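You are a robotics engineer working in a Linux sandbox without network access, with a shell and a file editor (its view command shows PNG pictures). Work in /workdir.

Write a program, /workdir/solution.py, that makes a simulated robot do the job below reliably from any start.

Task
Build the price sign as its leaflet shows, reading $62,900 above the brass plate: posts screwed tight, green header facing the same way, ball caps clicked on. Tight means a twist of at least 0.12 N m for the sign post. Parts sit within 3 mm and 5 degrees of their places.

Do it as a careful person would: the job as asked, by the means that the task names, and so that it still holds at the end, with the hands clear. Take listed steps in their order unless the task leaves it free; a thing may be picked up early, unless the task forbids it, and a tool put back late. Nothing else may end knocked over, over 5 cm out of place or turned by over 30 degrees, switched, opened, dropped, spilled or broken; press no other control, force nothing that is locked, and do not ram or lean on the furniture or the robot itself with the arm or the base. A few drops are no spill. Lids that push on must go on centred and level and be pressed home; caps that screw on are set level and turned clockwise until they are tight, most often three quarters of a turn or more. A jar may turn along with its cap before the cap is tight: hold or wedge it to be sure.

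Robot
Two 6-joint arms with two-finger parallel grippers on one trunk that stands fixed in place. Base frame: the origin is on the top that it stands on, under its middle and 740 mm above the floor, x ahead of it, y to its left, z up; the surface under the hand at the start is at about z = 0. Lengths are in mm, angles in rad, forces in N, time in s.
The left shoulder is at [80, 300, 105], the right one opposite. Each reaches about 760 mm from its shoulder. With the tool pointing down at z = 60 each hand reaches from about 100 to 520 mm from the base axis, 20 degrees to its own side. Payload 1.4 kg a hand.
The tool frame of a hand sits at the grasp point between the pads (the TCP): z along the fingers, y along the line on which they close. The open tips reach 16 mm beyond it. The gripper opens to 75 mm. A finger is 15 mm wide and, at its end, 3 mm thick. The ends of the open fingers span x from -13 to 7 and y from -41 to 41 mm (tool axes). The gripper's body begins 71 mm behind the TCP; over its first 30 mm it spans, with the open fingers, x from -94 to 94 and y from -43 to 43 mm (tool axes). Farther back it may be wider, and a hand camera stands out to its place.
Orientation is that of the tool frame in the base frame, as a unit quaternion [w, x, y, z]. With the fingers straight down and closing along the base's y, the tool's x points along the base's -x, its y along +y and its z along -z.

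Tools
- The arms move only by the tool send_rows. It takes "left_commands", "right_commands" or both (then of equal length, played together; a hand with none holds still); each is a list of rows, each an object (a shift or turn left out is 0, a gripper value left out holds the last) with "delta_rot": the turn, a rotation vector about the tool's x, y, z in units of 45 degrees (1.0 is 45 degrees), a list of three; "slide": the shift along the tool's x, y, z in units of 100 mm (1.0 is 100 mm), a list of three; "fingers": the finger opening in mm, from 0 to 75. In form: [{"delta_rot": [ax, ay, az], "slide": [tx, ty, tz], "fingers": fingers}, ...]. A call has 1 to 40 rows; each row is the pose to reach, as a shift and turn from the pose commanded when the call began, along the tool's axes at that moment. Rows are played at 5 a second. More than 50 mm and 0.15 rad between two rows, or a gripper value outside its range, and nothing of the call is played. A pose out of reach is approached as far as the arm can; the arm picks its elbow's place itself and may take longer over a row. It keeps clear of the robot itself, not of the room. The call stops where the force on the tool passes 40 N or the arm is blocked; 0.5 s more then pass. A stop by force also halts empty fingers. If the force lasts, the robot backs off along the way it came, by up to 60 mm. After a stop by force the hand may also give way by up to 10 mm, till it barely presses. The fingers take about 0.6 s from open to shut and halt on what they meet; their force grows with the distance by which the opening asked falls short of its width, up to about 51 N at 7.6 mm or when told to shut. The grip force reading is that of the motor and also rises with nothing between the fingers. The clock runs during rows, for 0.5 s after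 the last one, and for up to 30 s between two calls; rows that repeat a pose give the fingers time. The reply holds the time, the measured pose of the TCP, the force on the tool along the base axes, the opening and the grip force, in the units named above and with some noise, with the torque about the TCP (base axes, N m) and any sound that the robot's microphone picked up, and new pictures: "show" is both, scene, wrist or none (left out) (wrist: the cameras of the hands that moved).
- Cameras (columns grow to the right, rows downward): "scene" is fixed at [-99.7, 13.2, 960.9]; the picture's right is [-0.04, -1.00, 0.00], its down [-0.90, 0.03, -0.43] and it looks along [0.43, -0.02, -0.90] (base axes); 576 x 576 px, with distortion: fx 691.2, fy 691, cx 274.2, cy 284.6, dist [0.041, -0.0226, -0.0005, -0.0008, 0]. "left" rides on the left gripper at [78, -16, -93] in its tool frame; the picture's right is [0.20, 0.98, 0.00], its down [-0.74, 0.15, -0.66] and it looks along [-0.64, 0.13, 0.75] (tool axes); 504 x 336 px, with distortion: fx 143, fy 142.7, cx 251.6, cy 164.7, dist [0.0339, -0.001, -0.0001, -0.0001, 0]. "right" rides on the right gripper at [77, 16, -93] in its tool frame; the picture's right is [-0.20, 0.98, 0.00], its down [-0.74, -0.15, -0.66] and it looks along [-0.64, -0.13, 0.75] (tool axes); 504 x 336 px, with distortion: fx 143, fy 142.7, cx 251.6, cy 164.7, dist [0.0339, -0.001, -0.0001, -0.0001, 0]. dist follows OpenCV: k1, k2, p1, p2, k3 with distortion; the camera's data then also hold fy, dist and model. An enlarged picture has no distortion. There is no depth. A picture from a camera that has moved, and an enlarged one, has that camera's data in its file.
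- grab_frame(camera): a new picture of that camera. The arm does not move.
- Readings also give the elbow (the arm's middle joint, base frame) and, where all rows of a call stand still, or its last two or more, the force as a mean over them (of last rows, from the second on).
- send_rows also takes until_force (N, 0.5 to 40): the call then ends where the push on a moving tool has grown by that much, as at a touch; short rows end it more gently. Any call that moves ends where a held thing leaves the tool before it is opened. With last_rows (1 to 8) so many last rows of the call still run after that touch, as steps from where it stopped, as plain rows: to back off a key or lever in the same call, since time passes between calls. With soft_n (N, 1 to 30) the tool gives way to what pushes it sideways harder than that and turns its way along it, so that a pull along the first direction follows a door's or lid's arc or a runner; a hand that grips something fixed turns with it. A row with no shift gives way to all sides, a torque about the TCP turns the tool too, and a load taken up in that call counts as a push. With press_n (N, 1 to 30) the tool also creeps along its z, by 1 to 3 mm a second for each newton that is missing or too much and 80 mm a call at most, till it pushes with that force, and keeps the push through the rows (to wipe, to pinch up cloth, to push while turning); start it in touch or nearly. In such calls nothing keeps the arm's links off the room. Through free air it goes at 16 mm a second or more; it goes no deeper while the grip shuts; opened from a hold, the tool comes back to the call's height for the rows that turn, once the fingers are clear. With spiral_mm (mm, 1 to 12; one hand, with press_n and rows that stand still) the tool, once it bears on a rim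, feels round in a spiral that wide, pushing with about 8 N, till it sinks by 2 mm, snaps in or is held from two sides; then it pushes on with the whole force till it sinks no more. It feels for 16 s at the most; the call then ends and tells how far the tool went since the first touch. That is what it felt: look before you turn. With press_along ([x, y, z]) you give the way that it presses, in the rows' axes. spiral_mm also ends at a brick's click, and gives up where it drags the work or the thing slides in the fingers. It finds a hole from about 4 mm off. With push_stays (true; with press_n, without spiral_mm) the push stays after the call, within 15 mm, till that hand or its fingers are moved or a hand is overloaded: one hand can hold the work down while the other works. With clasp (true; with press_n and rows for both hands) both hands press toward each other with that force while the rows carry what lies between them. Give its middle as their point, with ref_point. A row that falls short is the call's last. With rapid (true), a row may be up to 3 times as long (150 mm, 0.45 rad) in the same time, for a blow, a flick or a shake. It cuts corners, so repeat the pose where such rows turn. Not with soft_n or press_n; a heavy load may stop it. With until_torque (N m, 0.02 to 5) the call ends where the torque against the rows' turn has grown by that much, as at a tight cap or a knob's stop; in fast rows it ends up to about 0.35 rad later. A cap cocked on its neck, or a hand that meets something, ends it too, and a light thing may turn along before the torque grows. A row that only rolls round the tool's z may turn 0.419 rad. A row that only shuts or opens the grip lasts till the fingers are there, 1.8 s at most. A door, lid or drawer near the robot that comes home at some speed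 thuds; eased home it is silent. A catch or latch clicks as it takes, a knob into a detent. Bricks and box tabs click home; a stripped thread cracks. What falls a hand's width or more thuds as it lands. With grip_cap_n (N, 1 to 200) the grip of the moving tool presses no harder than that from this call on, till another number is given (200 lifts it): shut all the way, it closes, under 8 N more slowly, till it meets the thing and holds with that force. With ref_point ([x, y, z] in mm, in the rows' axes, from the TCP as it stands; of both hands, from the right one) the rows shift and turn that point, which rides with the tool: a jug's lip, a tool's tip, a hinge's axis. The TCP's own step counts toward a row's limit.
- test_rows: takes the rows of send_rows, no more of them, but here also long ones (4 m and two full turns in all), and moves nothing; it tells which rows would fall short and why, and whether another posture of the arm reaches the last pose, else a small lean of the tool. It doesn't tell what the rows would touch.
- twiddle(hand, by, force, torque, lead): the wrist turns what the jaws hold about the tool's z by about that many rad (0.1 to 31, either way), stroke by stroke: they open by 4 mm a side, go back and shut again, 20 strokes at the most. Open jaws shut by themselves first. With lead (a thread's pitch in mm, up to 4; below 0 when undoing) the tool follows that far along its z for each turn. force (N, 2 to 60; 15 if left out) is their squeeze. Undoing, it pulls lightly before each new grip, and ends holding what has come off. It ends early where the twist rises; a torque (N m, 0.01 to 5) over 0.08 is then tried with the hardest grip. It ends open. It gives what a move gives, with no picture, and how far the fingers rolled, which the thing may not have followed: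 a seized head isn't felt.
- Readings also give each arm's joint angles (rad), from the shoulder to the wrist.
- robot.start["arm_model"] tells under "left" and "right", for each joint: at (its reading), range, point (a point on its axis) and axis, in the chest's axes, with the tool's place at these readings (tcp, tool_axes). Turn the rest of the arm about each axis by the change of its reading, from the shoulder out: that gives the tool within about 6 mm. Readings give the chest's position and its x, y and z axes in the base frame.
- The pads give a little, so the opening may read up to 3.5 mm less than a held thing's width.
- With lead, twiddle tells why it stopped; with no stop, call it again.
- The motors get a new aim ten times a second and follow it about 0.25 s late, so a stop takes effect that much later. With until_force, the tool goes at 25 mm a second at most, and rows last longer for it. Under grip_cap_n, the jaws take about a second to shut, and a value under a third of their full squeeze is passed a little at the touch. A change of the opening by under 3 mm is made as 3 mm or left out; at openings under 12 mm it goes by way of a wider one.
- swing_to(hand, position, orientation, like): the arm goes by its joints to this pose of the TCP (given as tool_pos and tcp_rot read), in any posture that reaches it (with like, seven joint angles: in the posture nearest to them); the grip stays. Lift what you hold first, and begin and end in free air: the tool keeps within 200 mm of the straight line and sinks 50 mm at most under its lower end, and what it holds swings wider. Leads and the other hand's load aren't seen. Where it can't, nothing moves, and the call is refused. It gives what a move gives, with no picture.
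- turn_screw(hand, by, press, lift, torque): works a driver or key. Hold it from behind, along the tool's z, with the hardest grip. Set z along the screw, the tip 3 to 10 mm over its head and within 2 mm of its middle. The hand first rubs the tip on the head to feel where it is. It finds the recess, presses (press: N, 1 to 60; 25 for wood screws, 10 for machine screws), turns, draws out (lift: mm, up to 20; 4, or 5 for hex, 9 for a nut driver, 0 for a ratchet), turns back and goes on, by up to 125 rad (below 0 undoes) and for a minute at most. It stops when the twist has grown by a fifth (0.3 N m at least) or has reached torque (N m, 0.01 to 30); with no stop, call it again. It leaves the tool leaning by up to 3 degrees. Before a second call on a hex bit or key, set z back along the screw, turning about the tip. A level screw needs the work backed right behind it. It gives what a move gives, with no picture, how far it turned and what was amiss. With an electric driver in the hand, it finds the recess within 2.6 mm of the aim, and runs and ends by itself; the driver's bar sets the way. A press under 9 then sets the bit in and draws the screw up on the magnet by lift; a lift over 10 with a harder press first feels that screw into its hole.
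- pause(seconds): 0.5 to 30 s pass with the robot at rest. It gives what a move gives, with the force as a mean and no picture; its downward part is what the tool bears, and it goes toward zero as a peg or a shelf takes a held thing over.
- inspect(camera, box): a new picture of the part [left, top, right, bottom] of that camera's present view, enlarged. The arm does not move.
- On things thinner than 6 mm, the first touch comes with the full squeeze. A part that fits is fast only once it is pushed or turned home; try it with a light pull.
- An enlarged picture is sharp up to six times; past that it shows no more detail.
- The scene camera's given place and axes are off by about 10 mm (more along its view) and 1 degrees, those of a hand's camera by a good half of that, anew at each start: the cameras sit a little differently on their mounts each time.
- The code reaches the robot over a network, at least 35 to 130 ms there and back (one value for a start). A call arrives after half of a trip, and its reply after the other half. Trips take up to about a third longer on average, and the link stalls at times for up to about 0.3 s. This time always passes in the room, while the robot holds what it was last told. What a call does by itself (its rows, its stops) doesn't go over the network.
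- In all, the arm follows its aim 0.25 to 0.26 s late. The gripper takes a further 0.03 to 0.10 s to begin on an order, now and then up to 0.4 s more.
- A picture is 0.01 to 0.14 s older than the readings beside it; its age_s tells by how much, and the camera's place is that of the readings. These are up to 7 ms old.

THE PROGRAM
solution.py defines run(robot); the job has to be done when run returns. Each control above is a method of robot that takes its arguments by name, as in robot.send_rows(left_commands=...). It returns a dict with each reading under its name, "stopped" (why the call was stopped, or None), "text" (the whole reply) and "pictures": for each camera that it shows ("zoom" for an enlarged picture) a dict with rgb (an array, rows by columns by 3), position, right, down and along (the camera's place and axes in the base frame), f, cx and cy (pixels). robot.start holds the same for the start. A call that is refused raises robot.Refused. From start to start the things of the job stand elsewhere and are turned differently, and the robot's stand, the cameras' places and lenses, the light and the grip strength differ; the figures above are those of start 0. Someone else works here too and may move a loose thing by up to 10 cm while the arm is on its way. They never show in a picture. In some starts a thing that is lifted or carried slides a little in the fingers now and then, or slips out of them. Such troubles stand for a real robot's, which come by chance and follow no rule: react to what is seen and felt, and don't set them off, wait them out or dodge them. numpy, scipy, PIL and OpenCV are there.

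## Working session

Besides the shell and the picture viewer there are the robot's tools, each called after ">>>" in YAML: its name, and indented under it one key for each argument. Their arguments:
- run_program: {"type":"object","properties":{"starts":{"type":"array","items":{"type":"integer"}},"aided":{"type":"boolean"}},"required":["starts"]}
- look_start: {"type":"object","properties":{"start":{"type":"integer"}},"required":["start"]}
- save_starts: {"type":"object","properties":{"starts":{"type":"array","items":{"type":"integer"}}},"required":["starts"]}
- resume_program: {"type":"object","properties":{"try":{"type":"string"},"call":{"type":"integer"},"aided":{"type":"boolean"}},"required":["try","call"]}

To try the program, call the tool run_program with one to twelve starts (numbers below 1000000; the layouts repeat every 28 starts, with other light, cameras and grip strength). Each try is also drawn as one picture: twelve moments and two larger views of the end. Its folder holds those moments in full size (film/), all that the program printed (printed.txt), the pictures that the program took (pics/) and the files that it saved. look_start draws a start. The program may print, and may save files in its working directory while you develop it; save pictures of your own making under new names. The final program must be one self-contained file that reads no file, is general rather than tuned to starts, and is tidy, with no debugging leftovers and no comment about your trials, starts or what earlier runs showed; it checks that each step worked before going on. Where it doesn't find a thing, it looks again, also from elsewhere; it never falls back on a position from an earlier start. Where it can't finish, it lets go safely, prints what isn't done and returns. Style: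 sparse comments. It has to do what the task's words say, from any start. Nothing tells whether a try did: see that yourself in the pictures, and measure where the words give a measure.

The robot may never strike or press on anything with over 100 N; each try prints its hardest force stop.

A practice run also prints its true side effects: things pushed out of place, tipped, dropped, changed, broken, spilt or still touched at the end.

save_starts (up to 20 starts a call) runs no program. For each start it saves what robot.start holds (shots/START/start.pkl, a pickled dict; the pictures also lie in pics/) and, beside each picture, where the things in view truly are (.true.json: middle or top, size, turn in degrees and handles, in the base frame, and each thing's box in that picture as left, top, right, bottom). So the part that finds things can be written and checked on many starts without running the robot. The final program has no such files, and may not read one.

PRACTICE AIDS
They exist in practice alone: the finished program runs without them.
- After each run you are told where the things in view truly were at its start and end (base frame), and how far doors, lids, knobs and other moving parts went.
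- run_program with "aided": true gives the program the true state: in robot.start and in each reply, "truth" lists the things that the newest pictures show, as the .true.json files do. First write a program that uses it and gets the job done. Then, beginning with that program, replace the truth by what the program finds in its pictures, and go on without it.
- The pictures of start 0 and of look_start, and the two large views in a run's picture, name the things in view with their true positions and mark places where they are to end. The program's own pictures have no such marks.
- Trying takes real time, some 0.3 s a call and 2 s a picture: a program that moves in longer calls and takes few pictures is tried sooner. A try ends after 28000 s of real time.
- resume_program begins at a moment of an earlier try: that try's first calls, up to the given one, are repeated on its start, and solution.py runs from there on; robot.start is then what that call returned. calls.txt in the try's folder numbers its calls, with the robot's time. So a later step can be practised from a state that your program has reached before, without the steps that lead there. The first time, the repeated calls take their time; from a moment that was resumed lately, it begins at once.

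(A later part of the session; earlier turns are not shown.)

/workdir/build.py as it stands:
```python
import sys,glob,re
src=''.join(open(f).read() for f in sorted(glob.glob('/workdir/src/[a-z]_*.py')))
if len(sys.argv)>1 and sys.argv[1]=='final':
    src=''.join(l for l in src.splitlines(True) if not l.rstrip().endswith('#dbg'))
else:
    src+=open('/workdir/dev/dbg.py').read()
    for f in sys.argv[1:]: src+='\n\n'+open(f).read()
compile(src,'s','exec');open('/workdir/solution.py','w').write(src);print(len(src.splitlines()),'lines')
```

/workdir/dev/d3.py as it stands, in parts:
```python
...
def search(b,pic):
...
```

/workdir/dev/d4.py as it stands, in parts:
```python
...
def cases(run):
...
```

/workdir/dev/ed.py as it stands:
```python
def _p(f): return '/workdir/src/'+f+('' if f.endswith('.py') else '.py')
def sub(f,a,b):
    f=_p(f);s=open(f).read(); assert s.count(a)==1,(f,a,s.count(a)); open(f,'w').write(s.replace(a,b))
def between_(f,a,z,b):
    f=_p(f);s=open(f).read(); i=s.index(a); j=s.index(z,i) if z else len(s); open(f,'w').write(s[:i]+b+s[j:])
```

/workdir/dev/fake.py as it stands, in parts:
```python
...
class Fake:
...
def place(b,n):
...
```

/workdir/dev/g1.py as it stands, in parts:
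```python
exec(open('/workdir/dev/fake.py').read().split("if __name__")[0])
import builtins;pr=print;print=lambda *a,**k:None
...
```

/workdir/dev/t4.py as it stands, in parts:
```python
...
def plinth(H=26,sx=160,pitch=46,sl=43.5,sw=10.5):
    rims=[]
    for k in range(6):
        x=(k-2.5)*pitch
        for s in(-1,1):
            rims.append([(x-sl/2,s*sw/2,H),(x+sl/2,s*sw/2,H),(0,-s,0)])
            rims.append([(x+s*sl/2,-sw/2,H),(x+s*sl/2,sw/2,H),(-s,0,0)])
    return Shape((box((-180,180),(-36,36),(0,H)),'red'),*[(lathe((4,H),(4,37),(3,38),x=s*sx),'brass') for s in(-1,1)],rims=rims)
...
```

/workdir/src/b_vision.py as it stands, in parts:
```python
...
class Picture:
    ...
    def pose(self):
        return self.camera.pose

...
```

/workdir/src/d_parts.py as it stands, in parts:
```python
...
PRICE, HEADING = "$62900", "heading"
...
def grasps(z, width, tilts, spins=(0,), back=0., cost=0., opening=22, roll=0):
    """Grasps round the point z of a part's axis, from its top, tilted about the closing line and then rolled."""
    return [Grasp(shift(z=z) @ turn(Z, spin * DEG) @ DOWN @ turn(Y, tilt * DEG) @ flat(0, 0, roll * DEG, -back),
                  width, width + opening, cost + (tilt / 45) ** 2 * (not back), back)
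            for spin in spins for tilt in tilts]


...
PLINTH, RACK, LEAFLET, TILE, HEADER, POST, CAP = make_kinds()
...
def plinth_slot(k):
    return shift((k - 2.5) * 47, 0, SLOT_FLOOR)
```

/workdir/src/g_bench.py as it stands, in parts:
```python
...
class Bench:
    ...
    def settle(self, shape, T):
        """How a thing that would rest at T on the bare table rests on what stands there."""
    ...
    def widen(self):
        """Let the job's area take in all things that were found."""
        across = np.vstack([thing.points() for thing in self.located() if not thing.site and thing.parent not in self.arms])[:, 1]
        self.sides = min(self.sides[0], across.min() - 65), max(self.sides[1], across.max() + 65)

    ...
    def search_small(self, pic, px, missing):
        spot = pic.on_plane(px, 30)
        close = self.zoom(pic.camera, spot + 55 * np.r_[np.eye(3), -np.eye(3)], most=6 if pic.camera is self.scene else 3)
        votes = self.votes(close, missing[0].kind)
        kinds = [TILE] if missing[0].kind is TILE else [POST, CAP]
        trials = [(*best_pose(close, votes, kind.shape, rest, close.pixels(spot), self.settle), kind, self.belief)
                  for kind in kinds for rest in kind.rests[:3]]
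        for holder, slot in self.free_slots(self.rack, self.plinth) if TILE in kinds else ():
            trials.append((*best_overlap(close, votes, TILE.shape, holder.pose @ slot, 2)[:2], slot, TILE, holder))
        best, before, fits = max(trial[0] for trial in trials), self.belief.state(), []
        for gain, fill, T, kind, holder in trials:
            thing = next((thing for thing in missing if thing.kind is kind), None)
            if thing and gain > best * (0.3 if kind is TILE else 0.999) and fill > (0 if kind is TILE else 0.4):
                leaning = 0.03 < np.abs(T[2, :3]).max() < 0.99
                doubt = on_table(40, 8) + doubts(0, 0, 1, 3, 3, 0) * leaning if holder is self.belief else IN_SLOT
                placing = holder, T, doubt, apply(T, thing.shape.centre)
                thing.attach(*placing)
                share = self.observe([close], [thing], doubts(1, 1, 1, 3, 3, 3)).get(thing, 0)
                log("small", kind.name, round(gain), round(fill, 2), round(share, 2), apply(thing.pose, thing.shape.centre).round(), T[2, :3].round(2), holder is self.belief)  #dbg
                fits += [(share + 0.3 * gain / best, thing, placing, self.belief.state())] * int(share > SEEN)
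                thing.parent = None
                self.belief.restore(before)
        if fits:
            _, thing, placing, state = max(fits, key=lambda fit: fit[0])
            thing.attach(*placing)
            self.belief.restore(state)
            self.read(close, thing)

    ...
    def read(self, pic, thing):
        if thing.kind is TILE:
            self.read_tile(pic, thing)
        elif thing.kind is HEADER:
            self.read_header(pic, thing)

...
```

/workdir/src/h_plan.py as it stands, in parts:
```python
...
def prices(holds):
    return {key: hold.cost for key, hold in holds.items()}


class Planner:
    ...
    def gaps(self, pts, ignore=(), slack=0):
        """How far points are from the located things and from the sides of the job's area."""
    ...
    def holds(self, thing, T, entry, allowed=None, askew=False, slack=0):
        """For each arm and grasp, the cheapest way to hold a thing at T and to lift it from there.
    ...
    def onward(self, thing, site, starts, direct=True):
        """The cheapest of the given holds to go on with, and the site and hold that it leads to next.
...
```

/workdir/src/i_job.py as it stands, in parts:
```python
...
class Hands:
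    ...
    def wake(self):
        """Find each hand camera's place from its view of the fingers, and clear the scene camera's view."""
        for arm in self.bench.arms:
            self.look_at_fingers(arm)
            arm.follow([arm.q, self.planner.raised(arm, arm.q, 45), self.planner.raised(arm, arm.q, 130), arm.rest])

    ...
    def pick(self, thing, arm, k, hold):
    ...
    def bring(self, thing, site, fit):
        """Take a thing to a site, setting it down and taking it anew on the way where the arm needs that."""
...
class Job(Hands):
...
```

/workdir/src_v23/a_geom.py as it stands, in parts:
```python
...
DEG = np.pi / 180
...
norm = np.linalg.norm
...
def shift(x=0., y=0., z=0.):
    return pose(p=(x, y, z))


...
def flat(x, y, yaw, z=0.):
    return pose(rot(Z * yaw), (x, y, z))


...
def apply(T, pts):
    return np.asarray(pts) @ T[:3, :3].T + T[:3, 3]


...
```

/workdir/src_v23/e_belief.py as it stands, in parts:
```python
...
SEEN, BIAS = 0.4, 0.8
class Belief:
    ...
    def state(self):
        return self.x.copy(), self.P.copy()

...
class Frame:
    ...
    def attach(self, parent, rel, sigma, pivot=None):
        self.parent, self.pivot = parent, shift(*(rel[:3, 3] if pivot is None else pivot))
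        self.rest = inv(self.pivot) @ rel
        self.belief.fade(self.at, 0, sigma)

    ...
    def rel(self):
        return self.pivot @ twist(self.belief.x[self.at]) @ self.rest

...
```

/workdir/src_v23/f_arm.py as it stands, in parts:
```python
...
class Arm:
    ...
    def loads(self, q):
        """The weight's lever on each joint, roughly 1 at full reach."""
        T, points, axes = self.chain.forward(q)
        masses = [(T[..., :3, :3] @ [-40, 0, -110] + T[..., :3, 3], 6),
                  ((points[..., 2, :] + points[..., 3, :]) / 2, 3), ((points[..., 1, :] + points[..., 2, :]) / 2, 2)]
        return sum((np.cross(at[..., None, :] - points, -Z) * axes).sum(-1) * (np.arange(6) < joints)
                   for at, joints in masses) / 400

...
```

```bash
cd /workdir && sed -n 331,610p src/i_job.py; cat dev/dbg.py
```

```text
                return arm
        raise Trouble(f"the {thing.name} is out of reach")

    def back_off(self):
        """Note what has left the fingers and lift the hands clear."""
        for arm in self.bench.arms:
            if arm.lost_hold():
                log("DROPPED", arm.held.name)  #dbg
                arm.held.lose()
                arm.held = None
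            if arm.pose[2, 3] < 150:
                arm.follow([arm.q, self.planner.raised(arm, arm.q, 35)])

    def let_go(self, arm):
        """Set down what a hand holds: upright on a free place or, failing that, as it hangs in the fingers."""
        thing = arm.held
        self.park(self.bench.other(arm))
        with contextlib.suppress(Trouble):
            plan = self.planner.aside(thing, {(arm, thing.grasp): 0})
            if plan and self.attainable(arm, plan[2]):
                return self.put(arm, *plan[1:], self.lower)
        self.back_off()
        if arm.held:
            with contextlib.suppress(Trouble):
                self.travel(arm, self.planner.clearing(arm))
            for _ in range(5):
                height = thing.points()[:, 2].min()
                if height < 0 or arm.move(shift(z=-min(height + 4, 80)) @ arm.pose, 4, until_force=6)["stopped"]:
                    break
            thing.attach(self.bench.belief, thing.pose, on_table(3, 5))
            arm.held = None
            self.leave(thing, arm)
            thing.lose()


def squeezed(rel, grasp):
    """A part's pose in the tool once the pads have centred it and laid it along themselves."""
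    wanted = inv(grasp.pose)
    off = untwist(rel @ inv(wanted))
    return twist(off * [1, 0, 1, 0, 1, 0]) @ wanted


# ---------------------------------------------------------------- the job

TWIST = 0.2

Step = namedtuple("Step", "name parts sign site fit fasten", defaults=[None])


class Job(Hands):
    def __init__(self, robot):
        super().__init__(robot)
        self.steps, self.done, self.front_known = list(self.leaflet()), {}, False

    def leaflet(self):
        """The steps in the leaflet's order."""
        bench, plinth = self.bench, self.bench.plinth
        ends, shoulder = (("left", -STUD_X), ("right", STUD_X)), POST_FOOT + POST_SHOULDER
        for k, sign in enumerate(PRICE):
            yield Step(f"tile {k + 1}", bench.tiles, sign, Site(plinth, plinth_slot(k), PLINTH_TOP - SLOT_FLOOR, FROM_THE_HEAD), self.lower)
        for name, x in ends:
            yield Step(f"{name} post", bench.posts, None, Site(plinth, shift(x, 0, POST_FOOT), 11.5, [0]), self.start_thread, self.tighten)
        yield Step("header", [bench.header], HEADING, Site(plinth, shift(z=shoulder), 24), self.lower)
        for name, x in ends:
            yield Step(f"{name} cap", bench.caps, None, Site(plinth, shift(x, 0, shoulder + BAR), 12), self.push_on, self.click)

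    def roll_range(self, arm, gap, sense):
        """How far the hand can roll one way without meeting anything."""
        angles = sense * np.arange(0.12, 4.2, 0.12)
        q = arm.inverse(np.array([arm.pose @ turn(Z, angle) for angle in angles]))
        free = (arm.margin(q) > 0.05) & (self.planner.room(arm, q, gap, self.bench.posts, slack=SLACK) > 0)
        return arm.rollable(angles[:np.argmin(np.r_[free, False])])

    def spin_on(self, arm):
        """A quick stroke with a light grip, which slips before the thread can suffer."""
        arm.grip(0, grip_cap_n=12)
        before = arm.read_q[5]  #dbg
        arm.roll(self.roll_range(arm, 20, 1), 0.3, until_torque=0.1)
        log("  SPIN", round(arm.read_q[5] - before, 2))  #dbg

    def meets_torque(self, arm):
        """A short, slow stroke with the grip as it is; tells whether the twist rose."""
        before = arm.read_q[5]  #dbg
        stopped = arm.roll(min(0.5, self.roll_range(arm, 20, 1)), 0.04, until_torque=TWIST)["stopped"]
        log("  STROKE", round(arm.read_q[5] - before, 2), bool(stopped), round(yaw_of(self.bench.plinth.pose) / DEG, 1))  #dbg
        return "torque" in (stopped or "")

    def start_thread(self, landing):
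        seated = self.lower(landing, slack=8.5)
        if seated:
            self.spin_on(landing.arm)
        return seated

    def tighten(self, post):
        """Turn a post stroke by stroke until two slow strokes with the hardest grip meet the torque."""
        site, plinth = post.site, self.bench.plinth
        post.attach(plinth, site.rel @ shift(z=3), SCREWED * [1, 1, 3, 1, 1, 1])
        arm = self.return_to(post)
        for _ in range(24):
            arm.roll(self.roll_range(arm, 32, -1), 0.38, fingers=32)
            plinth.loosen(on_table(1, 0.3))
            post.loosen(doubts(0, 0, 1.5, 0, 0, 0))
            self.look(arm, [post], np.r_[post.points(), apply(post.pose, 45 * np.array([X, Y, -X, -Y]))])
            axis = plinth.pose @ site.rel @ shift(z=70) @ DOWN
            self.go(arm, axis @ turn(Z, yaw_of(inv(axis) @ arm.pose)), hold=1)
            self.close_on(post, arm)
            log("  POSTZ", (post.rel - site.rel)[2, 3].round(2))  #dbg
            if self.meets_torque(arm) and self.meets_torque(arm):
                break
            self.spin_on(arm)
            arm.grip(32)
        else:
            raise Trouble("the post did not get tight")
        plinth.loosen(on_table(1, 0.5))
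        self.leave(post, arm)

    @staticmethod
    def press_home(arm, cap):
        for force in (11, 16, 21, 26):
            if not arm.snapped:
                arm.press(cap.pose[:3, 3], force)

    def push_on(self, landing):
        landing.descend(6, depth=-9)
        seated = landing.sinks_to(8) or landing.feel(8, self.planner.dice)
        if seated:
            self.press_home(landing.arm, landing.thing)
        return seated or landing.arm.snapped

    def click(self, cap):
        """Press a cap home with a fresh, straight grip, unless it was heard to snap on."""
        for attempt in range(3):
            if any(arm.snapped for arm in self.bench.arms):
                return
            if attempt == 2:
                raise Trouble("the cap did not click")
            arm = self.return_to(cap)
            self.close_on(cap, arm)
            self.press_home(arm, cap)
            cap.loosen(doubts(0, 0, 3, 0, 0, 0))
            self.bench.plinth.loosen(on_table(1, 0.3))
            self.leave(cap, arm)

    def make_room(self, cap):
        """Move a cap aside early if the growing sign would shut it in."""
        planner = self.planner

        def costs():
            return prices(planner.holds(cap, cap.pose, 0, askew=True))

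        now = costs()
        planner.foreseen = [(step.parts[0].shape, step.site.anchor.pose @ step.site.rel) for step in self.steps[:-2]]
        shut_in = now and min(costs().values(), default=np.inf) > min(now.values()) + 4
        site = min((step.site for step in self.steps[-2:]), key=lambda site: norm((site.anchor.pose @ site.rel - cap.pose)[:3, 3]))
        plan = shut_in and planner.onward(cap, site, now, direct=False)
        planner.foreseen = []
        if plan:
            self.bring(cap, plan[2], self.lower)

    def choose(self, step):
        free = [part for part in step.parts
                if part.located and (part.sign or part.former_sign) == step.sign and part not in self.done.values()]
        if not free:
            raise Trouble("the part was not found")
        place = (step.site.anchor.pose @ step.site.rel)[:3, 3]
        return min(free, key=lambda part: (part.parent not in self.bench.arms, norm(part.pose[:3, 3] - place)))

    def perform(self, step):
        part = self.choose(step)
        if part.site is not step.site:
            self.bring(part, step.site, step.fit)
        if step.fasten:
            step.fasten(part)
        log("  FINAL", untwist(inv(step.site.rel) @ part.rel).round(2))  #dbg
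        self.confirm(part)
        self.done[step.name] = part

    def confirm(self, part):
        """Check that a part sits in its place; one that was missed there is first looked for from elsewhere."""
        pts = apply(part.pose, part.shape.centre + part.shape.radius / 4 * np.array([X, -X, Z, -Z]))
        for arm in self.arms_for(pts):
            if not part.seen:
                log("  MISSED", part.name)  #dbg
                part.loosen(doubts(0.5, 0.5, 3, 1, 1, 1))
                pic = self.view(arm, [], pts, Z, self.bench.things)
                part.seen = pic and not self.look(arm, [part], part.points())[1]
        if not part.seen:
            part.lose()
            raise Trouble(f"the {part.name} is not in its place")
        if (part.rel - part.site.rel)[2, 3] > 5:
            part.site = None
            raise Trouble(f"the {part.name} is not fully home")

    def review(self):
        """With the hands clear, look over all that is built."""
        bench = self.bench
        for arm in bench.arms:
            self.park(arm)
        parts = list(self.done.values())
        shares = bench.check([bench.zoom(bench.scene, np.vstack([part.points() for part in parts]))], [bench.plinth], parts)
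        for name, part in list(self.done.items()):
            part.seen = shares.get(part, 1) > SEEN
            del self.done[name]
            self.confirm(part)
            self.done[name] = part

    def prepare(self):
        """Find the things, and learn what is still unknown about their faces."""
        bench = self.bench
        self.survey()
        if not (bench.plinth.located and bench.rack.located):
            raise Trouble("the plinth and the rack were not both found")
        for arm in bench.arms:
            self.calibrate(arm)
        if not self.front_known:
            self.find_plate()
            self.front_known = True
        for left in (True, False):
            self.read([tile for tile in bench.tiles if tile.parent is bench.rack and (tile.rel[0, 3] < 0) == left])
        for thing in (*bench.tiles, bench.header):
            if thing.parent is bench.belief and not thing.former_sign:
                self.read([thing])
        log("SIGNS", [tile.sign for tile in bench.tiles], bench.header.sign)  #dbg
        for cap in bench.caps:
            if cap.parent is bench.belief and not self.done:
                self.make_room(cap)

    def undone(self):
        return [step for step in self.steps if step.name not in self.done]

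    def build(self):
        """Work through the steps; after a setback, look at everything anew and go on."""
        setbacks = Counter()
        self.wake()
        while setbacks[len(self.done)] < 8:
            try:
                self.back_off()
                if setbacks[len(self.done)] > 1:
                    self.empty_hands()
                self.prepare()
                for step in self.undone():
                    log("STEP", step.name)  #dbg
                    self.perform(step)
                return self.review()
            except (Trouble, self.bench.robot.Refused) as trouble:
                log("TROUBLE", trouble)  #dbg
                print(f"Setback with {len(self.done)} steps done: {trouble}")
                setbacks[len(self.done)] += 1

    def empty_hands(self):
        for arm in self.bench.arms:
            if arm.held:
                self.let_go(arm)

    def finish(self):
        """Leave the hands empty and clear."""
        self.back_off()
        self.empty_hands()
        for arm in self.bench.arms:
            with contextlib.suppress(Trouble):
                self.park(arm)


def run(robot):
    robot = Recorder(robot)  #dbg
    job = Job(robot)
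    for stage in (job.build, job.finish):
        try:
            stage()
        except Exception as error:
            traceback.print_exc()  #dbg
            print(f"Broke off: {error!r}")
    undone = [step.name for step in job.undone()]
    print("Not done: " + ", ".join(undone) if undone else "The sign is built.")


import pickle, time, traceback
np.set_printoptions(precision=2, suppress=True, linewidth=200)
_LOG = []
_N = [0]


def log(*a):
    with open("log.txt", "a") as f:
        print(*a, file=f)


def snap(pictures, things, bench):
    for pic in pictures:
        im = (255 * (np.clip(pic.rgb, 0, 255) / 255) ** .7).astype('u1')[..., ::-1].copy()
        C = inv(pic.pose)
        for t in things:
            T = C @ t.pose
            for m, p, _, o in t.shape.contours(inv(T)[:3, 3], 2.):
                q = apply(T, p); q = q[q[:, 2] > 5]
                u = pic.project(q).round().astype(int)
                u = u[(u >= 0).all(1) & (u[:, 0] < im.shape[1]) & (u[:, 1] < im.shape[0])]; im[u[:, 1], u[:, 0]] = (255, 255, 0)
        cv2.putText(im, str(_N[0]), (3, 16), 0, .55, (0, 255, 255), 2)
        cv2.imwrite("s%03d.jpg" % _N[0], im, [cv2.IMWRITE_JPEG_QUALITY, 92]); log("  snap", _N[0], pic.camera.name); _N[0] += 1


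class Recorder:
    def __init__(self, robot):
        self.robot, self.start, self.Refused, self.n = robot, robot.start, robot.Refused, 0
        self.file = open("rec.pkl", "wb"); pickle.dump(robot.start, self.file)

    def __getattr__(self, name):
        def call(**kw):
            self.n += 1
            try:
                r = getattr(self.robot, name)(**kw)
            except self.robot.Refused as e:
                pickle.dump((name, kw, str(e)), self.file); log("REFUSED", name, e); raise
            pickle.dump((name, kw, r), self.file); self.file.flush()
            if name not in ("inspect", "grab_frame"):
                text = r["text"]
                extra = [l for l in text.split("\n") if not l.startswith(("left_", "right_", "clock", "chest"))]
                log("   #%d" % self.n, name, " ".join(extra)[:400])
            return r
        return call
```

```bash
cd /workdir && cat dev/d4.py && wc -l v/f0.txt v/f1.txt && cut -c1-150 v/f1.txt | head -120
```

```text
exec(open('/workdir/dev/lib.py').read())
class Stub:
    def __init__(s,start): s.start=start
    def test_rows(s,**k): return {'text':'ok'}
    def inspect(s,camera,box):
        w=s.case['wide']['pictures'][camera];box=np.array(box,float);mid=(box[:2]+box[2:])/2
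        P=Picture(w,s.cams[camera]);ray=P.on_plane(mid,20);best=None
        for z in s.case['zooms']:
            Q=Picture(z,s.cams[camera]);px=Q.pixels(ray);d=norm((px-Q.size/2)/Q.size)
            if d<.22 and (best is None or d<best[0]) and Q.f[0]>1.8*P.f[0]*(2 if camera=='scene' else .6): best=d,z
        if best: return {'pictures':{'zoom':best[1]}}
        k=P.size[0]/(box[2]-box[0]);M=np.array([[k,0,-box[0]*k+(k-1)/2],[0,k,-box[1]*k+(k-1)/2]]);z=dict(w);s.made=True
        z['rgb']=cv2.warpAffine(w['rgb'],M,tuple(int(v) for v in P.size),flags=cv2.INTER_CUBIC)
        z['f']=w['f']*k;z['fy']=w.get('fy',w['f'])*k;z['cx']=(w['cx']-box[0])*k;z['cy']=(w['cy']-box[1])*k
        return {'pictures':{'zoom':z}}
def cases(run):
    start,C=pickle.load(open(f'/workdir/v/drops_{run}.pkl','rb'));R=Stub(start);J=Job(R);b=J.bench
    par={'w':b.belief,None:None,'plinth':b.plinth,'rack':b.rack,'left':b.arms[0],'right':b.arms[1]}
    R.cams={'scene':b.scene,'left':b.arms[0].camera,'right':b.arms[1].camera}
    for c in C:
        b.belief.restore(c['state']);b.sides=c['sides'];R.case=c;R.made=False
        for t,(p,pv,rest,*o) in zip(b.things,c['frames']):
            t.parent,t.pivot,t.rest=par[p],pv,rest;t.sign,t.former_sign,t.former_place=o
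            if t.kind is TILE and p=='w' and t.pose[0,3]>500: t.parent=None
        for a,v in zip(b.arms,c['arms']):
            a.read,a.read_q,a.load,a.gap,a.angles=v;a.cache=None;a.held=None;a.aim=a.read
            for s,f in a.fingers.items(): f.attach(a,shift(y=s*a.gap/2),0)
        yield J,c,Picture(c['wide']['pictures'][c['cam']],R.cams[c['cam']])
if __name__=='__main__':
  ims=[]
  for run in sys.argv[1:]:
    for J,c,pic in cases(run):
        b=J.bench;miss=[t for t in b.things if t.parent is None];tr=c['wide'].get('truth') or []
        odd=[t for t in tr if 'tile' in t['name'] and (t['tilt']>8 or abs(t['centre'][2]-41)>5) and not any(x.located and norm(apply(x.pose,x.shape.centre)-t['centre'])<9 for x in b.tiles)]
        print(run[-3:],c['call'],c['cam'],'miss',len(miss),'TRUE',[(t['centre'],t['tilt']) for t in odd])
        log=lambda *a:print('     ',*a) if a[0]=='small' else None
        t0=time.time();b.search(pic)
        for t in miss:
            if t.located:
                cen=apply(t.pose,t.shape.centre);d=min([norm(cen-o['centre']) for o in odd],default=99);print('   FOUND',cen.round(),'off',round(d,1),t.sign,'made'*b.robot.made,round(time.time()-t0))
   68 v/f0.txt
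  100 v/f1.txt
  168 total
t85 81 scene miss 1 TRUE [([342.0, 48.0, 21.0], 90)]
      small tile 6232 0.34 0.43 [335.  39.  33.] [0. 0. 1.] True
      small tile 8793 0.22 0.0 [290.  65.   4.] [0. 1. 0.] True
      small tile 10305 0.51 0.98 [345.  47.  21.] [-1.  0.  0.] True
   FOUND [345.  47.  21.] off 2.8 $  2
t85 93 right miss 1 TRUE [([342.0, 48.0, 21.0], 90), ([382.0, 8.0, 8.0], 0)]
      small tile 798 0.05 0.04 [276.  12.  33.] [0. 0. 1.] True
      small tile 798 0.04 0.13 [286.  28.   4.] [0. 1. 0.] True
      small tile 1344 0.08 0.29 [327.  48.  21.] [-1.  0.  0.] True
      small tile 1297 0.15 0.46 [354.  49.  33.] [0. 0. 1.] True
      small tile 877 0.05 0.38 [343.  70.  15.] [-0.39  0.92  0.09] True
      small tile 1313 0.2 0.66 [355.  54.  21.] [-1.  0.  0.] True
   FOUND [355.  54.  21.] off 14.7 None made 2
t85 96 right miss 1 TRUE [([342.0, 48.0, 21.0], 90), ([382.0, 8.0, 8.0], 0)]
      small tile 1196 0.12 0.52 [354.  60.  49.] [0. 0. 1.] True
      small tile 761 0.05 0.44 [362.  90.  37.] [0.9  0.43 0.  ] True
      small tile 1201 0.14 0.34 [358.  66.  37.] [-1.  0.  0.] True
   FOUND [354.  60.  49.] off 32.8 None  1
t85 302 scene miss 2 TRUE [([342.0, 48.0, 21.0], 90), ([344.0, -151.0, 33.0], 0)]
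      small tile 3975 0.3 0.78 [ 348. -152.   33.] [0. 0. 1.] True
      small tile 3404 0.23 0.47 [ 351. -148.   21.] [-1.  0.  0.] True
      small tile 6194 0.34 0.43 [335.  39.  33.] [0. 0. 1.] True
      small tile 8832 0.22 0.0 [290.  64.   4.] [0. 1. 0.] True
      small tile 10301 0.51 0.97 [345.  48.  21.] [-1.  0.  0.] True
   FOUND [ 348. -152.   33.] off 4.2 None  4
   FOUND [345.  48.  21.] off 3.0 $  4
t85 314 right miss 2 TRUE [([342.0, 48.0, 21.0], 90), ([344.0, -151.0, 33.0], 0), ([382.0, 8.0, 8.0], 0)]
      small tile 1864 0.22 0.99 [ 348. -151.   33.] [0. 0. 1.] True
      small tile 1736 0.17 0.49 [ 350. -139.   21.] [-1.  0.  0.] True
   FOUND [ 348. -151.   33.] off 3.7 6  1
t85 318 right miss 2 TRUE [([342.0, 48.0, 21.0], 90), ([344.0, -151.0, 33.0], 0), ([382.0, 8.0, 8.0], 0)]
      small tile 187 0.04 0.28 [ 416. -150.   33.] [0. 0. 1.] True
      small tile 216 0.14 0.48 [ 398. -137.   20.] [-0.69  0.73 -0.05] True
      small tile 231 0.04 0.23 [ 396. -139.   37.] [-1.  0.  0.] True
      small tile 785 0.06 0.43 [358.  61.  49.] [0. 0. 1.] True
      small tile 788 0.07 0.37 [359.  69.  37.] [-1.  0.  0.] True
   FOUND [ 398. -137.   20.] off 57.7 None  3
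   FOUND [358.  61.  49.] off 34.8 None  3
t85 581 scene miss 3 TRUE [([342.0, 48.0, 21.0], 90), ([338.0, -104.0, 5.0], 90), ([322.0, -177.0, 5.0], 90)]
      small tile 13643 0.71 0.25 [332. -89.  33.] [0. 0. 1.] True
      small tile 25667 0.7 0.77 [ 341. -106.    4.] [0. 1. 0.] True
      small tile 14649 0.68 0.12 [ 334. -149.   21.] [-1.  0.  0.] True
      small tile 20517 1.0 0.28 [ 309. -174.   33.] [0. 0. 1.] True
      small tile 32160 0.89 0.66 [ 327. -181.    4.] [0. 1. 0.] True
      small tile 21678 0.97 0.26 [ 320. -173.   21.] [-1.  0.  0.] True
      small tile 6562 0.33 0.19 [420. -80.  33.] [0. 0. 1.] True
      small tile 6603 0.17 0.2 [426. -81.  43.] [0.03 0.69 0.72] True
      small tile 6254 0.33 0.18 [424. -90.  21.] [-1.  0.  0.] True
      small tile 6206 0.34 0.42 [335.  40.  33.] [0. 0. 1.] True
      small tile 8418 0.21 0.0 [288.  58.   4.] [0. 1. 0.] True
      small tile 10295 0.51 0.97 [345.  48.  21.] [-1.  0.  0.] True
   FOUND [ 341. -106.    4.] off 3.3 2  6
   FOUND [ 327. -181.    4.] off 6.1 None  6
   FOUND [345.  48.  21.] off 3.0 $  6
t85 597 right miss 1 TRUE [([342.0, 48.0, 21.0], 90), ([382.0, 8.0, 8.0], 0)]
t85 603 right miss 1 TRUE [([342.0, 48.0, 21.0], 90), ([382.0, 8.0, 8.0], 0)]
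t85 768 scene miss 2 TRUE [([298.0, 61.0, 21.0], 90), ([342.0, 48.0, 21.0], 90)]
      small tile 7085 0.41 0.35 [306.  71.  33.] [0. 0. 1.] True
      small tile 8416 0.21 0.03 [296. 104.   4.] [0. 1. 0.] True
      small tile 10868 0.56 0.89 [302.  60.  21.] [-1.  0.  0.] True
      small tile 6575 0.33 0.2 [419. -80.  33.] [0. 0. 1.] True
      small tile 6646 0.18 0.48 [419. -76.  44.] [0.   0.64 0.77] True
      small tile 6281 0.33 0.27 [424. -90.  21.] [-1.  0.  0.] True
   FOUND [302.  60.  21.] off 3.7 9  5
   FOUND [419. -76.  44.] off 148.2 None  5
t85 785 left miss 2 TRUE [([298.0, 61.0, 21.0], 90), ([342.0, 48.0, 21.0], 90), ([382.0, 8.0, 8.0], 0)]
      small tile 371 0.09 0.38 [310.  49.  33.] [0. 0. 1.] True
      small tile 372 0.07 0.4 [326.  28.  12.] [0.04 0.97 0.23] True
      small tile 667 0.21 0.46 [312.  42.  21.] [-1.  0.  0.] True
   FOUND [312.  42.  21.] off 23.2 None  1
t85 791 right miss 2 TRUE [([298.0, 61.0, 21.0], 90), ([342.0, 48.0, 21.0], 90), ([382.0, 8.0, 8.0], 0)]
      small tile 2141 0.24 0.56 [395. -67.  49.] [0. 0. 1.] True
      small tile 2231 0.33 0 [420. -38.  18.] [-0.73  0.69 -0.01] True
      small tile 2190 0.26 0.63 [415. -42.  21.] [-1.  0.  0.] True
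   FOUND [415. -42.  21.] off 61.9 None  2
t86 103 scene miss 1 TRUE [([301.0, 114.0, 21.0], 90)]
      small tile 2734 0.19 0.23 [307. 111.  33.] [0. 0. 1.] True
      small tile 2500 0.13 0.28 [310. 120.  19.] [-0.78  0.63  0.01] True
      small tile 5159 0.32 0.39 [310. 121.  21.] [-1.  0.  0.] True
      small tile 0 0.0 0.15 [-58.  50.  33.] [0. 0. 1.] True
      small tile 0 0.0 0.17 [-64.  48.   4.] [0. 1. 0.] True
      small tile 0 0.0 0.17 [-48.  66.  21.] [-1.  0.  0.] True
t86 175 scene miss 2 TRUE [([301.0, 114.0, 21.0], 90), ([233.0, -14.0, 47.0], 90)]
      small tile 2727 0.19 0.25 [307. 111.  33.] [0. 0. 1.] True
      small tile 2562 0.11 0.51 [312. 121.  18.] [-0.71  0.7   0.  ] True
      small tile 5156 0.32 0.38 [310. 120.  21.] [-1.  0.  0.] True
      small tile 4830 0.32 0.71 [234. -10.  47.] [-1.  0.  0.] True
   FOUND [312. 121.  18.] off 12.8 None  3
   FOUND [234. -10.  47.] off 4.7 None  3
t86 189 right miss 2 TRUE [([301.0, 114.0, 21.0], 90), ([233.0, -14.0, 47.0], 90), ([358.0, -13.0, 8.0], 0)]
      small tile 162 0.04 0 [229. -48.  45.] [0. 0. 1.] False
      small tile 560 0.1 0.9 [234.  -7.  47.] [-1.  0.  0.] True
   FOUND [234.  -7.  47.] off 7.0 6  2
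t86 193 right miss 2 TRUE [([301.0, 114.0, 21.0], 90), ([233.0, -14.0, 47.0], 90), ([358.0, -13.0, 8.0], 0)]
      small tile 543 0.12 0.61 [325. 172.  33.] [0. 0. 1.] True
      small tile 326 0.09 0 [333. 174.  44.] [-0.91  0.15  0.38] True
      small tile 625 0.13 0.62 [303. 122.  21.] [-1.  0.  0.] True
      small tile 799 0.16 0.83 [235.  -8.  47.] [-1.  0.  0.] True
   FOUND [303. 122.  21.] off 8.7 None  1
   FOUND [235.  -8.  47.] off 6.3 6  1
```

```bash
cd /workdir && cat > /tmp/e.py <<'E'
exec(open('/workdir/dev/ed.py').read())
sub('g_bench','''                fits += [(share + 0.3 * gain / best, thing, placing, self.belief.state())] * int(share > SEEN)
''','''                if share + 0.3 * fill > 0.75 if kind is TILE else share > SEEN:
                    fits.append((share + 0.3 * gain / best, thing, placing, self.belief.state()))
''')
E
python3 /tmp/e.py; cat dev/lib.py | head -30; cat dev/fake.py; cat > dev/d5.py <<'E'
src=open('/workdir/dev/d4.py').read().split("if __name__")[0];exec(src)
log=lambda *a:None
seen=set()
for run in sys.argv[1:]:
    for J,c,pic in cases(run):
        b=J.bench;P=J.planner;miss=[t for t in b.things if t.parent is None];tr=c['wide'].get('truth') or []
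        odd=[t for t in tr if 'tile' in t['name'] and (t['tilt']>8 or abs(t['centre'][2]-41)>5) and not any(x.located and norm(apply(x.pose,x.shape.centre)-t['centre'])<9 for x in b.tiles)]
        b.search(pic)
        print(run[-3:],c['call'],c['cam'],'miss',len(miss),'TRUE',[(t['centre'],t['tilt']) for t in odd],flush=True)
        for t in miss:
            if t.located:
                cen=apply(t.pose,t.shape.centre);d=min([norm(cen-o['centre']) for o in odd],default=99)
                key=(run,tuple((cen/20).round()))
                msg=''
                if key not in seen:
                    seen.add(key);t0=time.time()
                    for a in b.arms: a.read_q=a.rest;a.load=a.loads(a.rest);a.cache=None
                    H=P.holds(t,t.pose,0,askew=True);site=J.steps[2].site
                    plan=P.onward(t,site,prices(H))
                    msg=f"holds {sorted((a.name[0],k,round(h.cost)) for (a,k),h in H.items())[:8]} plan {plan and (round(plan[0]),plan[1][0].name,plan[1][1],plan[2] is site, plan[2].anchor is b.rack,plan[2].rel[2,:3].round(1))} {time.time()-t0:.0f}s"
                print('   FOUND',cen.round(),t.pose[2,:3].round(1),'off',round(d,1),t.sign,msg,flush=True)
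E
python3 build.py; (python3 dev/d5.py 023_start85 023_start86 > v/f1.txt 2>&1 &) ; python3 dev/d5.py 023_start108 > v/f0.txt 2>&1; cut -c1-230 v/f0.txt
```

```text
import pickle,json,sys,glob,time
for f in sorted(glob.glob('/workdir/src/[a-y]_*.py')): exec(compile(open(f).read(),f,'exec'))
np.set_printoptions(precision=2,suppress=True,linewidth=170)
VERBOSE=False
def log(*a):
    if VERBOSE: print(*a)
def snap(*a,**k): pass
def draw(pic,things,scale=1,gamma=.7):
    im=(255*(np.clip(pic.rgb,0,255)/255)**gamma).astype('u1')[...,::-1].copy()
    im=cv2.resize(im,None,fx=scale,fy=scale,interpolation=cv2.INTER_CUBIC)
    C=inv(pic.pose)
    for t in things:
        T=C@t.pose
        for m,p,_,o in t.shape.contours(inv(T)[:3,3],1.5):
            q=apply(T,p);q=q[q[:,2]>5]
            u=((pic.project(q)+.5)*scale-.5).round().astype(int)
            u=u[(u>=0).all(1)&(u[:,0]<im.shape[1])&(u[:,1]<im.shape[0])];im[u[:,1],u[:,0]]=(255,255,0)
    return im
def grid(ims,cols,path='/workdir/v/a.png'):
    h=max(i.shape[0] for i in ims);w=max(i.shape[1] for i in ims);rows=-(-len(ims)//cols)
    W=np.zeros((h*rows,w*min(cols,len(ims)),3),'u1')
    for k,i in enumerate(ims): W[k//cols*h:k//cols*h+i.shape[0],k%cols*w:k%cols*w+i.shape[1]]=i
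    cv2.imwrite(path,W)
def truth(s):
    out=[]
    for c in ('scene','left','right'):
        for t in json.load(open(f'/workdir/shots/{s}/pics/000_{c}.true.json'))['things']:
            if not any(t['name']==o['name'] and t['centre']==o['centre'] for o in out): out.append(t)
    return out
def records(run):
exec(open('/workdir/dev/lib.py').read())
import traceback
class Fake:
    class Refused(Exception): pass
    def __init__(s,n):
        s.start=pickle.load(open(f'/workdir/shots/{n}/start.pkl','rb'));s.r={k:v for k,v in s.start.items() if k.startswith(('left_','right_'))}
        s.T={a:readpose(s.start,a) for a in('left','right')};s.ch={a:Chain(s.start,a) for a in s.T};s.t=0;s.hard=0;s.width=0
    def test_rows(s,**k): return {'text':'ok'}
    def send_rows(s,**k):
        a='left' if 'left_commands' in k else 'right';rows=k[a+'_commands'];assert 1<=len(rows)<=40,len(rows)
        P=np.eye(4)
        for r in rows:
            D=pose(rot(np.array(r['delta_rot'])*np.pi/4),np.array(r['slide'])*100)
            v=rotvec(inv(P)@D);pure=norm(D[:3,3])<1e-9 and norm(v[:2])<1e-9
            assert norm(D[:3,3]-P[:3,3])<50 and norm(v)<(0.419 if pure else 0.15),(D,P,v);P=D
            q=s.ch[a].inverse(s.T[a]@D);assert s.ch[a].margin(q)>-0.01 or k.get("until_force",0)>20,('limit',q)
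        s.T[a]=s.T[a]@D;s.t+=len(rows)/5+.6;st=None
        if 'fingers' in r: s.r[a+'_finger_gap']=max(r['fingers'],s.width)if r['fingers']==0 else r['fingers']
        if k.get('until_torque',0)>.15:
            s.hard+=1
            if s.hard%6 in(5,0): st='torque'
        s.r[a+'_tool_pos']=s.T[a][:3,3];s.r[a+'_tcp_rot']=np.roll(Rotation.from_matrix(s.T[a][:3,:3]).as_quat(),1);s.r[a+'_joint angles']=np.insert(q,2,0)
        return dict(s.r,stopped=st,text='',pictures={},clock=s.t)
Landing.sinks_to=lambda s,slack:s.descend(6)<slack
def _home(arm,cap): arm.snapped=arm.pose[2,2]<-.55
Job.press_home=staticmethod(_home)
def place(b,n):
    tr=truth(n);g=lambda nm:[t for t in tr if t['name']==nm]
    F=lambda t:flat(*t['centre'][:2],t['yaw']*DEG)
    b.plinth.attach(b.belief,F(g('sign plinth')[0]),0);b.header.attach(b.belief,F(g('sign header')[0]),0)
    d=g('dollar tile')[0];b.rack.attach(b.belief,F(d)@shift(26),0)
    for t,o in zip(b.posts,g('sign post')): t.attach(b.belief,F(o),0)
    for t,o in zip(b.caps,g('ball cap')):
        T=turn(Z,CAPYAW(o))@CAP.rests[0][0];T=shift(*(np.r_[o['centre'][:2],0]-apply(T,CAP.shape.centre)*[1,1,0]))@T;t.attach(b.belief,T,0)
    h=g('sign header')[0];yaw=h['yaw']*DEG;yaw=yaw if np.sin(yaw)<0 else yaw+np.pi
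    b.leaflet.attach(b.belief,flat(*h['centre'][:2],yaw)@shift(100,85),0)
    for t,c in zip(b.tiles,'095$2036'): t.sign=None;t.true=c
    assert all(t.located for t in b.things),[t.name for t in b.things if not t.located]
def simulate(n,seed=0):
    global CAPYAW
    rng=np.random.default_rng(n+100*seed);CAPYAW=lambda o:rng.uniform(0,6.3) if seed else (o['yaw']+180)*DEG
    R=Fake(n);J=Job(R);b=J.bench;place(b,n);ev=[]
    b.shoot=lambda c,r=None:c.lens;b.zoom=lambda c,*a,**k:c.lens;b.observe=lambda pics,things,*a,**k:{t:1 for t in things};b.search=b.forget_moved=lambda p:None
    b.read=lambda p,t:setattr(t,'sign',getattr(t,'true',HEADING))
    b.widen()
    truey=b.plinth.pose[:3,1].copy()
    if b.plinth.pose[1,0]>0: b.plinth.redefine(turn(Z,np.pi))
    b.shows_plate=lambda p:b.plinth.pose[:3,1]@truey>0
    pick=J.surround
    def p2(t,arm,k,h): R.width=t.kind.grasps[k].width;ev.append(f'{t.name[0]}{arm.name[0].upper()}{k}') if t.parent is not b.plinth else 0;pick(t,arm,k,h)
    J.surround=p2
    t0=time.time()
    try: J.build()
    except Exception as e: print(n,'EXC',repr(e)[:200],traceback.format_exc().split('\n')[-5:-3] if not isinstance(e,Trouble) else '')
    print(n,' '.join(ev),'sim',round(R.t),'cpu',round(time.time()-t0),flush=True)
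    return J
if __name__=='__main__':
    for n in eval(sys.argv[1]): simulate(n,int(sys.argv[2]) if len(sys.argv)>2 else 0)
2273 lines
108 68 scene miss 1 TRUE [([245.0, -120.0, 5.0], 90)]
   FOUND [ 239. -121.    4.] [0. 1. 0.] off 5.8 None holds [('l', 23, 9), ('l', 31, 11), ('l', 47, 10), ('r', 44, 9)] plan (138, 'left', 23, False, False, array([0., 1., 0.])) 26s
108 568 scene miss 1 TRUE [([133.0, -310.0, 5.0], 90)]
108 638 scene miss 2 TRUE [([302.0, -173.0, 21.0], 90), ([133.0, -310.0, 5.0], 90)]
   FOUND [ 293. -173.   21.] [-1.  0.  0.] off 9.2 None holds [('l', 13, 6)] plan (18, 'left', 13, False, False, array([0., 0., 1.])) 13s
108 716 scene miss 3 TRUE [([252.0, 38.0, 5.0], 90), ([302.0, -173.0, 21.0], 90), ([133.0, -310.0, 5.0], 90)]
   FOUND [242.  37.   4.] [ 0. -1. -0.] off 10.3 9 holds [('l', 41, 10), ('l', 50, 13), ('r', 38, 11), ('r', 50, 12)] plan (139, 'left', 41, False, False, array([ 0., -1.,  0.])) 15s
   FOUND [ 293. -173.   21.] [-1.  0.  0.] off 9.3 None 
108 891 scene miss 3 TRUE [([339.0, 90.0, 21.0], 90), ([302.0, -173.0, 21.0], 90), ([133.0, -310.0, 5.0], 90)]
   FOUND [ 293. -173.   21.] [-1.  0.  0.] off 9.2 None 
   FOUND [328.  91.  20.] [-0.  1. -0.] off 11.2 None holds [('l', 23, 8), ('l', 27, 9), ('l', 31, 9), ('l', 35, 9), ('l', 39, 10), ('l', 43, 8), ('l', 47, 9), ('l', 52, 11)] plan (23, 'left', 27, False, False, array([0., 0., 1.])
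108 1007 scene miss 4 TRUE [([314.0, 215.0, 33.0], 0), ([277.0, -183.0, 5.0], 90), ([293.0, -183.0, 14.0], 90), ([133.0, -310.0, 5.0], 90)]
   FOUND [ 208. -217.   12.] [-1.   0.   0.1] off 77.4 None holds [('r', 10, 14), ('r', 21, 8)] plan (18, 'right', 21, False, False, array([-1. ,  0. ,  0.1])) 27s
   FOUND [ 287. -187.    4.] [0. 1. 0.] off 10.4 None holds [] plan None 1s
   FOUND [523.   2.   4.] [0. 1. 0.] off 295.9 None holds [] plan None 0s
```

```bash
cd /workdir && cut -c1-230 v/f1.txt; cat > dev/f6.py <<'E'
src=open('/workdir/dev/fake.py').read().split("def simulate")[0];exec(src)
def trial(n,seed):
    global CAPYAW
    rng=np.random.default_rng(n+100*seed);CAPYAW=lambda o:(o['yaw']+180)*DEG
    R=Fake(n);J=Job(R);b=J.bench;place(b,n);ev=[]
    b.shoot=lambda c,r=None:c.lens;b.zoom=lambda c,*a,**k:c.lens;b.observe=lambda pics,things,*a,**k:{t:1 for t in things};b.search=b.forget_moved=lambda p:None
    b.read=lambda p,t:setattr(t,'sign',getattr(t,'true',HEADING));b.widen()
    for t in b.tiles: t.sign=t.true
    J.wake();k=rng.integers(6);order=[3,7,4,1,0,5]
    for j in range(k): b.tiles[order[j]].attach(b.plinth,plinth_slot(j),0);b.tiles[order[j]].site=J.steps[j].site
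    t=b.tiles[order[k]];p=t.pose[:3,3];e=(b.plinth.pose@plinth_slot(k))[:3,3];t.parent=None
    while True:
        r=rng.choice([1,3,2,4,0],p=[.3,.3,.17,.17,.06]);xy=(p+rng.uniform(0,1)*(e-p))[:2]+rng.normal(0,45,2)
        st=TILE.rests[r][0];T=flat(*xy,rng.uniform(0,6.3))@shift(*-apply(st,TILE.shape.centre)[:2])@st
        T=b.settle(TILE.shape,T)
        if J.planner.gaps(apply(T,TILE.shape.skin),[t]).min()>-1.5: break
    t.attach(b.belief,T,0);pick=J.surround
    def p2(t,arm,k,h): R.width=t.kind.grasps[k].width;ev.append(f'{arm.name[0].upper()}{k}');pick(t,arm,k,h)
    J.surround=p2;t0=time.time();res='OK'
    pickle.dump((n,seed,T),open(f'/workdir/v/f6_{n}_{seed}.pkl','wb'))
    try: J.bring(t,J.steps[k].site,J.lower)
    except Exception as e: res='FAIL '+repr(e)[:60]+(str(traceback.format_exc().split('\n')[-5:-3]) if not isinstance(e,Trouble) else '')
    print(n,seed,'at',apply(T,TILE.shape.centre).round(),T[2,:3].round(1),'gap',J.planner.gaps(apply(T,TILE.shape.skin),[t]).min().round(),' '.join(ev),res,'cpu',round(time.time()-t0),flush=True)
if __name__=='__main__':
    for seed in eval(sys.argv[2]):
        for n in eval(sys.argv[1]): trial(n,seed)
E
mkdir -p /tmp/snap && python3 - <<'E'
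import re
s=open('/workdir/dev/lib.py').read()
print(s[s.index('def records'):][:900])
E
nohup nice -n 19 python3 dev/f6.py "range(28)" "[1,2]" > v/f6.txt 2>&1 &
sleep 100; cat v/f6.txt
```

```text
t85 81 scene miss 1 TRUE [([342.0, 48.0, 21.0], 90)]
   FOUND [345.  47.  21.] [1. 0. 0.] off 2.8 $ holds [('l', 15, 7)] plan (136, 'left', 15, False, False, array([1., 0., 0.])) 8s
t85 93 right miss 1 TRUE [([342.0, 48.0, 21.0], 90), ([382.0, 8.0, 8.0], 0)]
t85 96 right miss 1 TRUE [([342.0, 48.0, 21.0], 90), ([382.0, 8.0, 8.0], 0)]
t85 302 scene miss 2 TRUE [([342.0, 48.0, 21.0], 90), ([344.0, -151.0, 33.0], 0)]
   FOUND [ 348. -152.   33.] [0. 0. 1.] off 4.2 None holds [('l', 8, 2), ('l', 12, 6), ('r', 0, 1), ('r', 1, 1), ('r', 2, 1), ('r', 4, 1), ('r', 5, 1), ('r', 6, 1)] plan (1, 'right', 0, True, False, array([0., 0., 1.])) 0s
   FOUND [345.  48.  21.] [1. 0. 0.] off 3.0 $ 
t85 314 right miss 2 TRUE [([342.0, 48.0, 21.0], 90), ([344.0, -151.0, 33.0], 0), ([382.0, 8.0, 8.0], 0)]
   FOUND [ 348. -151.   33.] [0. 0. 1.] off 3.7 6 
t85 318 right miss 2 TRUE [([342.0, 48.0, 21.0], 90), ([344.0, -151.0, 33.0], 0), ([382.0, 8.0, 8.0], 0)]
t85 581 scene miss 3 TRUE [([342.0, 48.0, 21.0], 90), ([338.0, -104.0, 5.0], 90), ([322.0, -177.0, 5.0], 90)]
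   FOUND [ 341. -106.    4.] [ 0. -1.  0.] off 3.3 2 holds [] plan None 0s
   FOUND [ 327. -181.    4.] [-0.  1. -0.] off 6.1 None holds [('r', 23, 8), ('r', 27, 9), ('r', 31, 10), ('r', 35, 10), ('r', 47, 10)] plan (24, 'right', 27, False, False, array([0., 0., 1.])) 6s
   FOUND [345.  48.  21.] [1. 0. 0.] off 3.0 $ 
t85 597 right miss 1 TRUE [([342.0, 48.0, 21.0], 90), ([382.0, 8.0, 8.0], 0)]
t85 603 right miss 1 TRUE [([342.0, 48.0, 21.0], 90), ([382.0, 8.0, 8.0], 0)]
t85 768 scene miss 2 TRUE [([298.0, 61.0, 21.0], 90), ([342.0, 48.0, 21.0], 90)]
   FOUND [302.  60.  21.] [-1.  0. -0.] off 3.7 9 holds [('l', 14, 5), ('r', 13, 6), ('r', 17, 6)] plan (19, 'right', 13, False, False, array([0., 0., 1.])) 22s
t85 785 left miss 2 TRUE [([298.0, 61.0, 21.0], 90), ([342.0, 48.0, 21.0], 90), ([382.0, 8.0, 8.0], 0)]
t85 791 right miss 2 TRUE [([298.0, 61.0, 21.0], 90), ([342.0, 48.0, 21.0], 90), ([382.0, 8.0, 8.0], 0)]
t85 1105 scene miss 2 TRUE [([336.0, 158.0, 15.0], 109), ([298.0, 61.0, 21.0], 90), ([342.0, 48.0, 21.0], 90)]
   FOUND [338. 158.  15.] [-0.   0.9  0.3] off 2.4 None holds [('l', 24, 9), ('l', 32, 10), ('l', 44, 10), ('l', 48, 10)] plan (25, 'left', 24, False, False, array([0., 0., 1.])) 26s
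t85 1120 right miss 1 TRUE [([298.0, 61.0, 21.0], 90), ([342.0, 48.0, 21.0], 90)]
t85 1123 right miss 1 TRUE [([298.0, 61.0, 21.0], 90), ([342.0, 48.0, 21.0], 90), ([382.0, 8.0, 8.0], 0)]
t86 103 scene miss 1 TRUE [([301.0, 114.0, 21.0], 90)]
t86 175 scene miss 2 TRUE [([301.0, 114.0, 21.0], 90), ([233.0, -14.0, 47.0], 90)]
   FOUND [234. -10.  47.] [-1.  0.  0.] off 4.7 None holds [('l', 13, 5), ('l', 17, 5), ('r', 14, 5), ('r', 18, 5)] plan (17, 'left', 13, False, False, array([0., 0., 1.])) 15s
t86 189 right miss 2 TRUE [([301.0, 114.0, 21.0], 90), ([233.0, -14.0, 47.0], 90), ([358.0, -13.0, 8.0], 0)]
   FOUND [234.  -7.  47.] [1. 0. 0.] off 7.0 6 
t86 193 right miss 2 TRUE [([301.0, 114.0, 21.0], 90), ([233.0, -14.0, 47.0], 90), ([358.0, -13.0, 8.0], 0)]
   FOUND [235.  -8.  47.] [1. 0. 0.] off 6.3 6 
def records(run):
    f=open(glob.glob(f'/workdir/runs/{run.rstrip("/")}{"" if run.endswith("/") else "*"}/rec.pkl')[0],'rb');st=pickle.load(f);out=[]
    while True:
        try: out.append(pickle.load(f))
        except EOFError: return st,out
def readpose(r,side): return pose(Rotation.from_quat(np.roll(r[side+'_tcp_rot'],-1)).as_matrix(),r[side+'_tool_pos'])

0 1 at [350.  39.  16.] [-0.3 -0.9  0.2] gap 7.0 R41 R37 R5 OK cpu 53
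1 1 at [278. -91.  22.] [ 0.3 -0.9  0.4] gap 0.0 R22 R0 OK cpu 10
2 1 at [214.   0.  30.] [ 0. -1.  0.] gap -0.0 R29 R6 OK cpu 19
```

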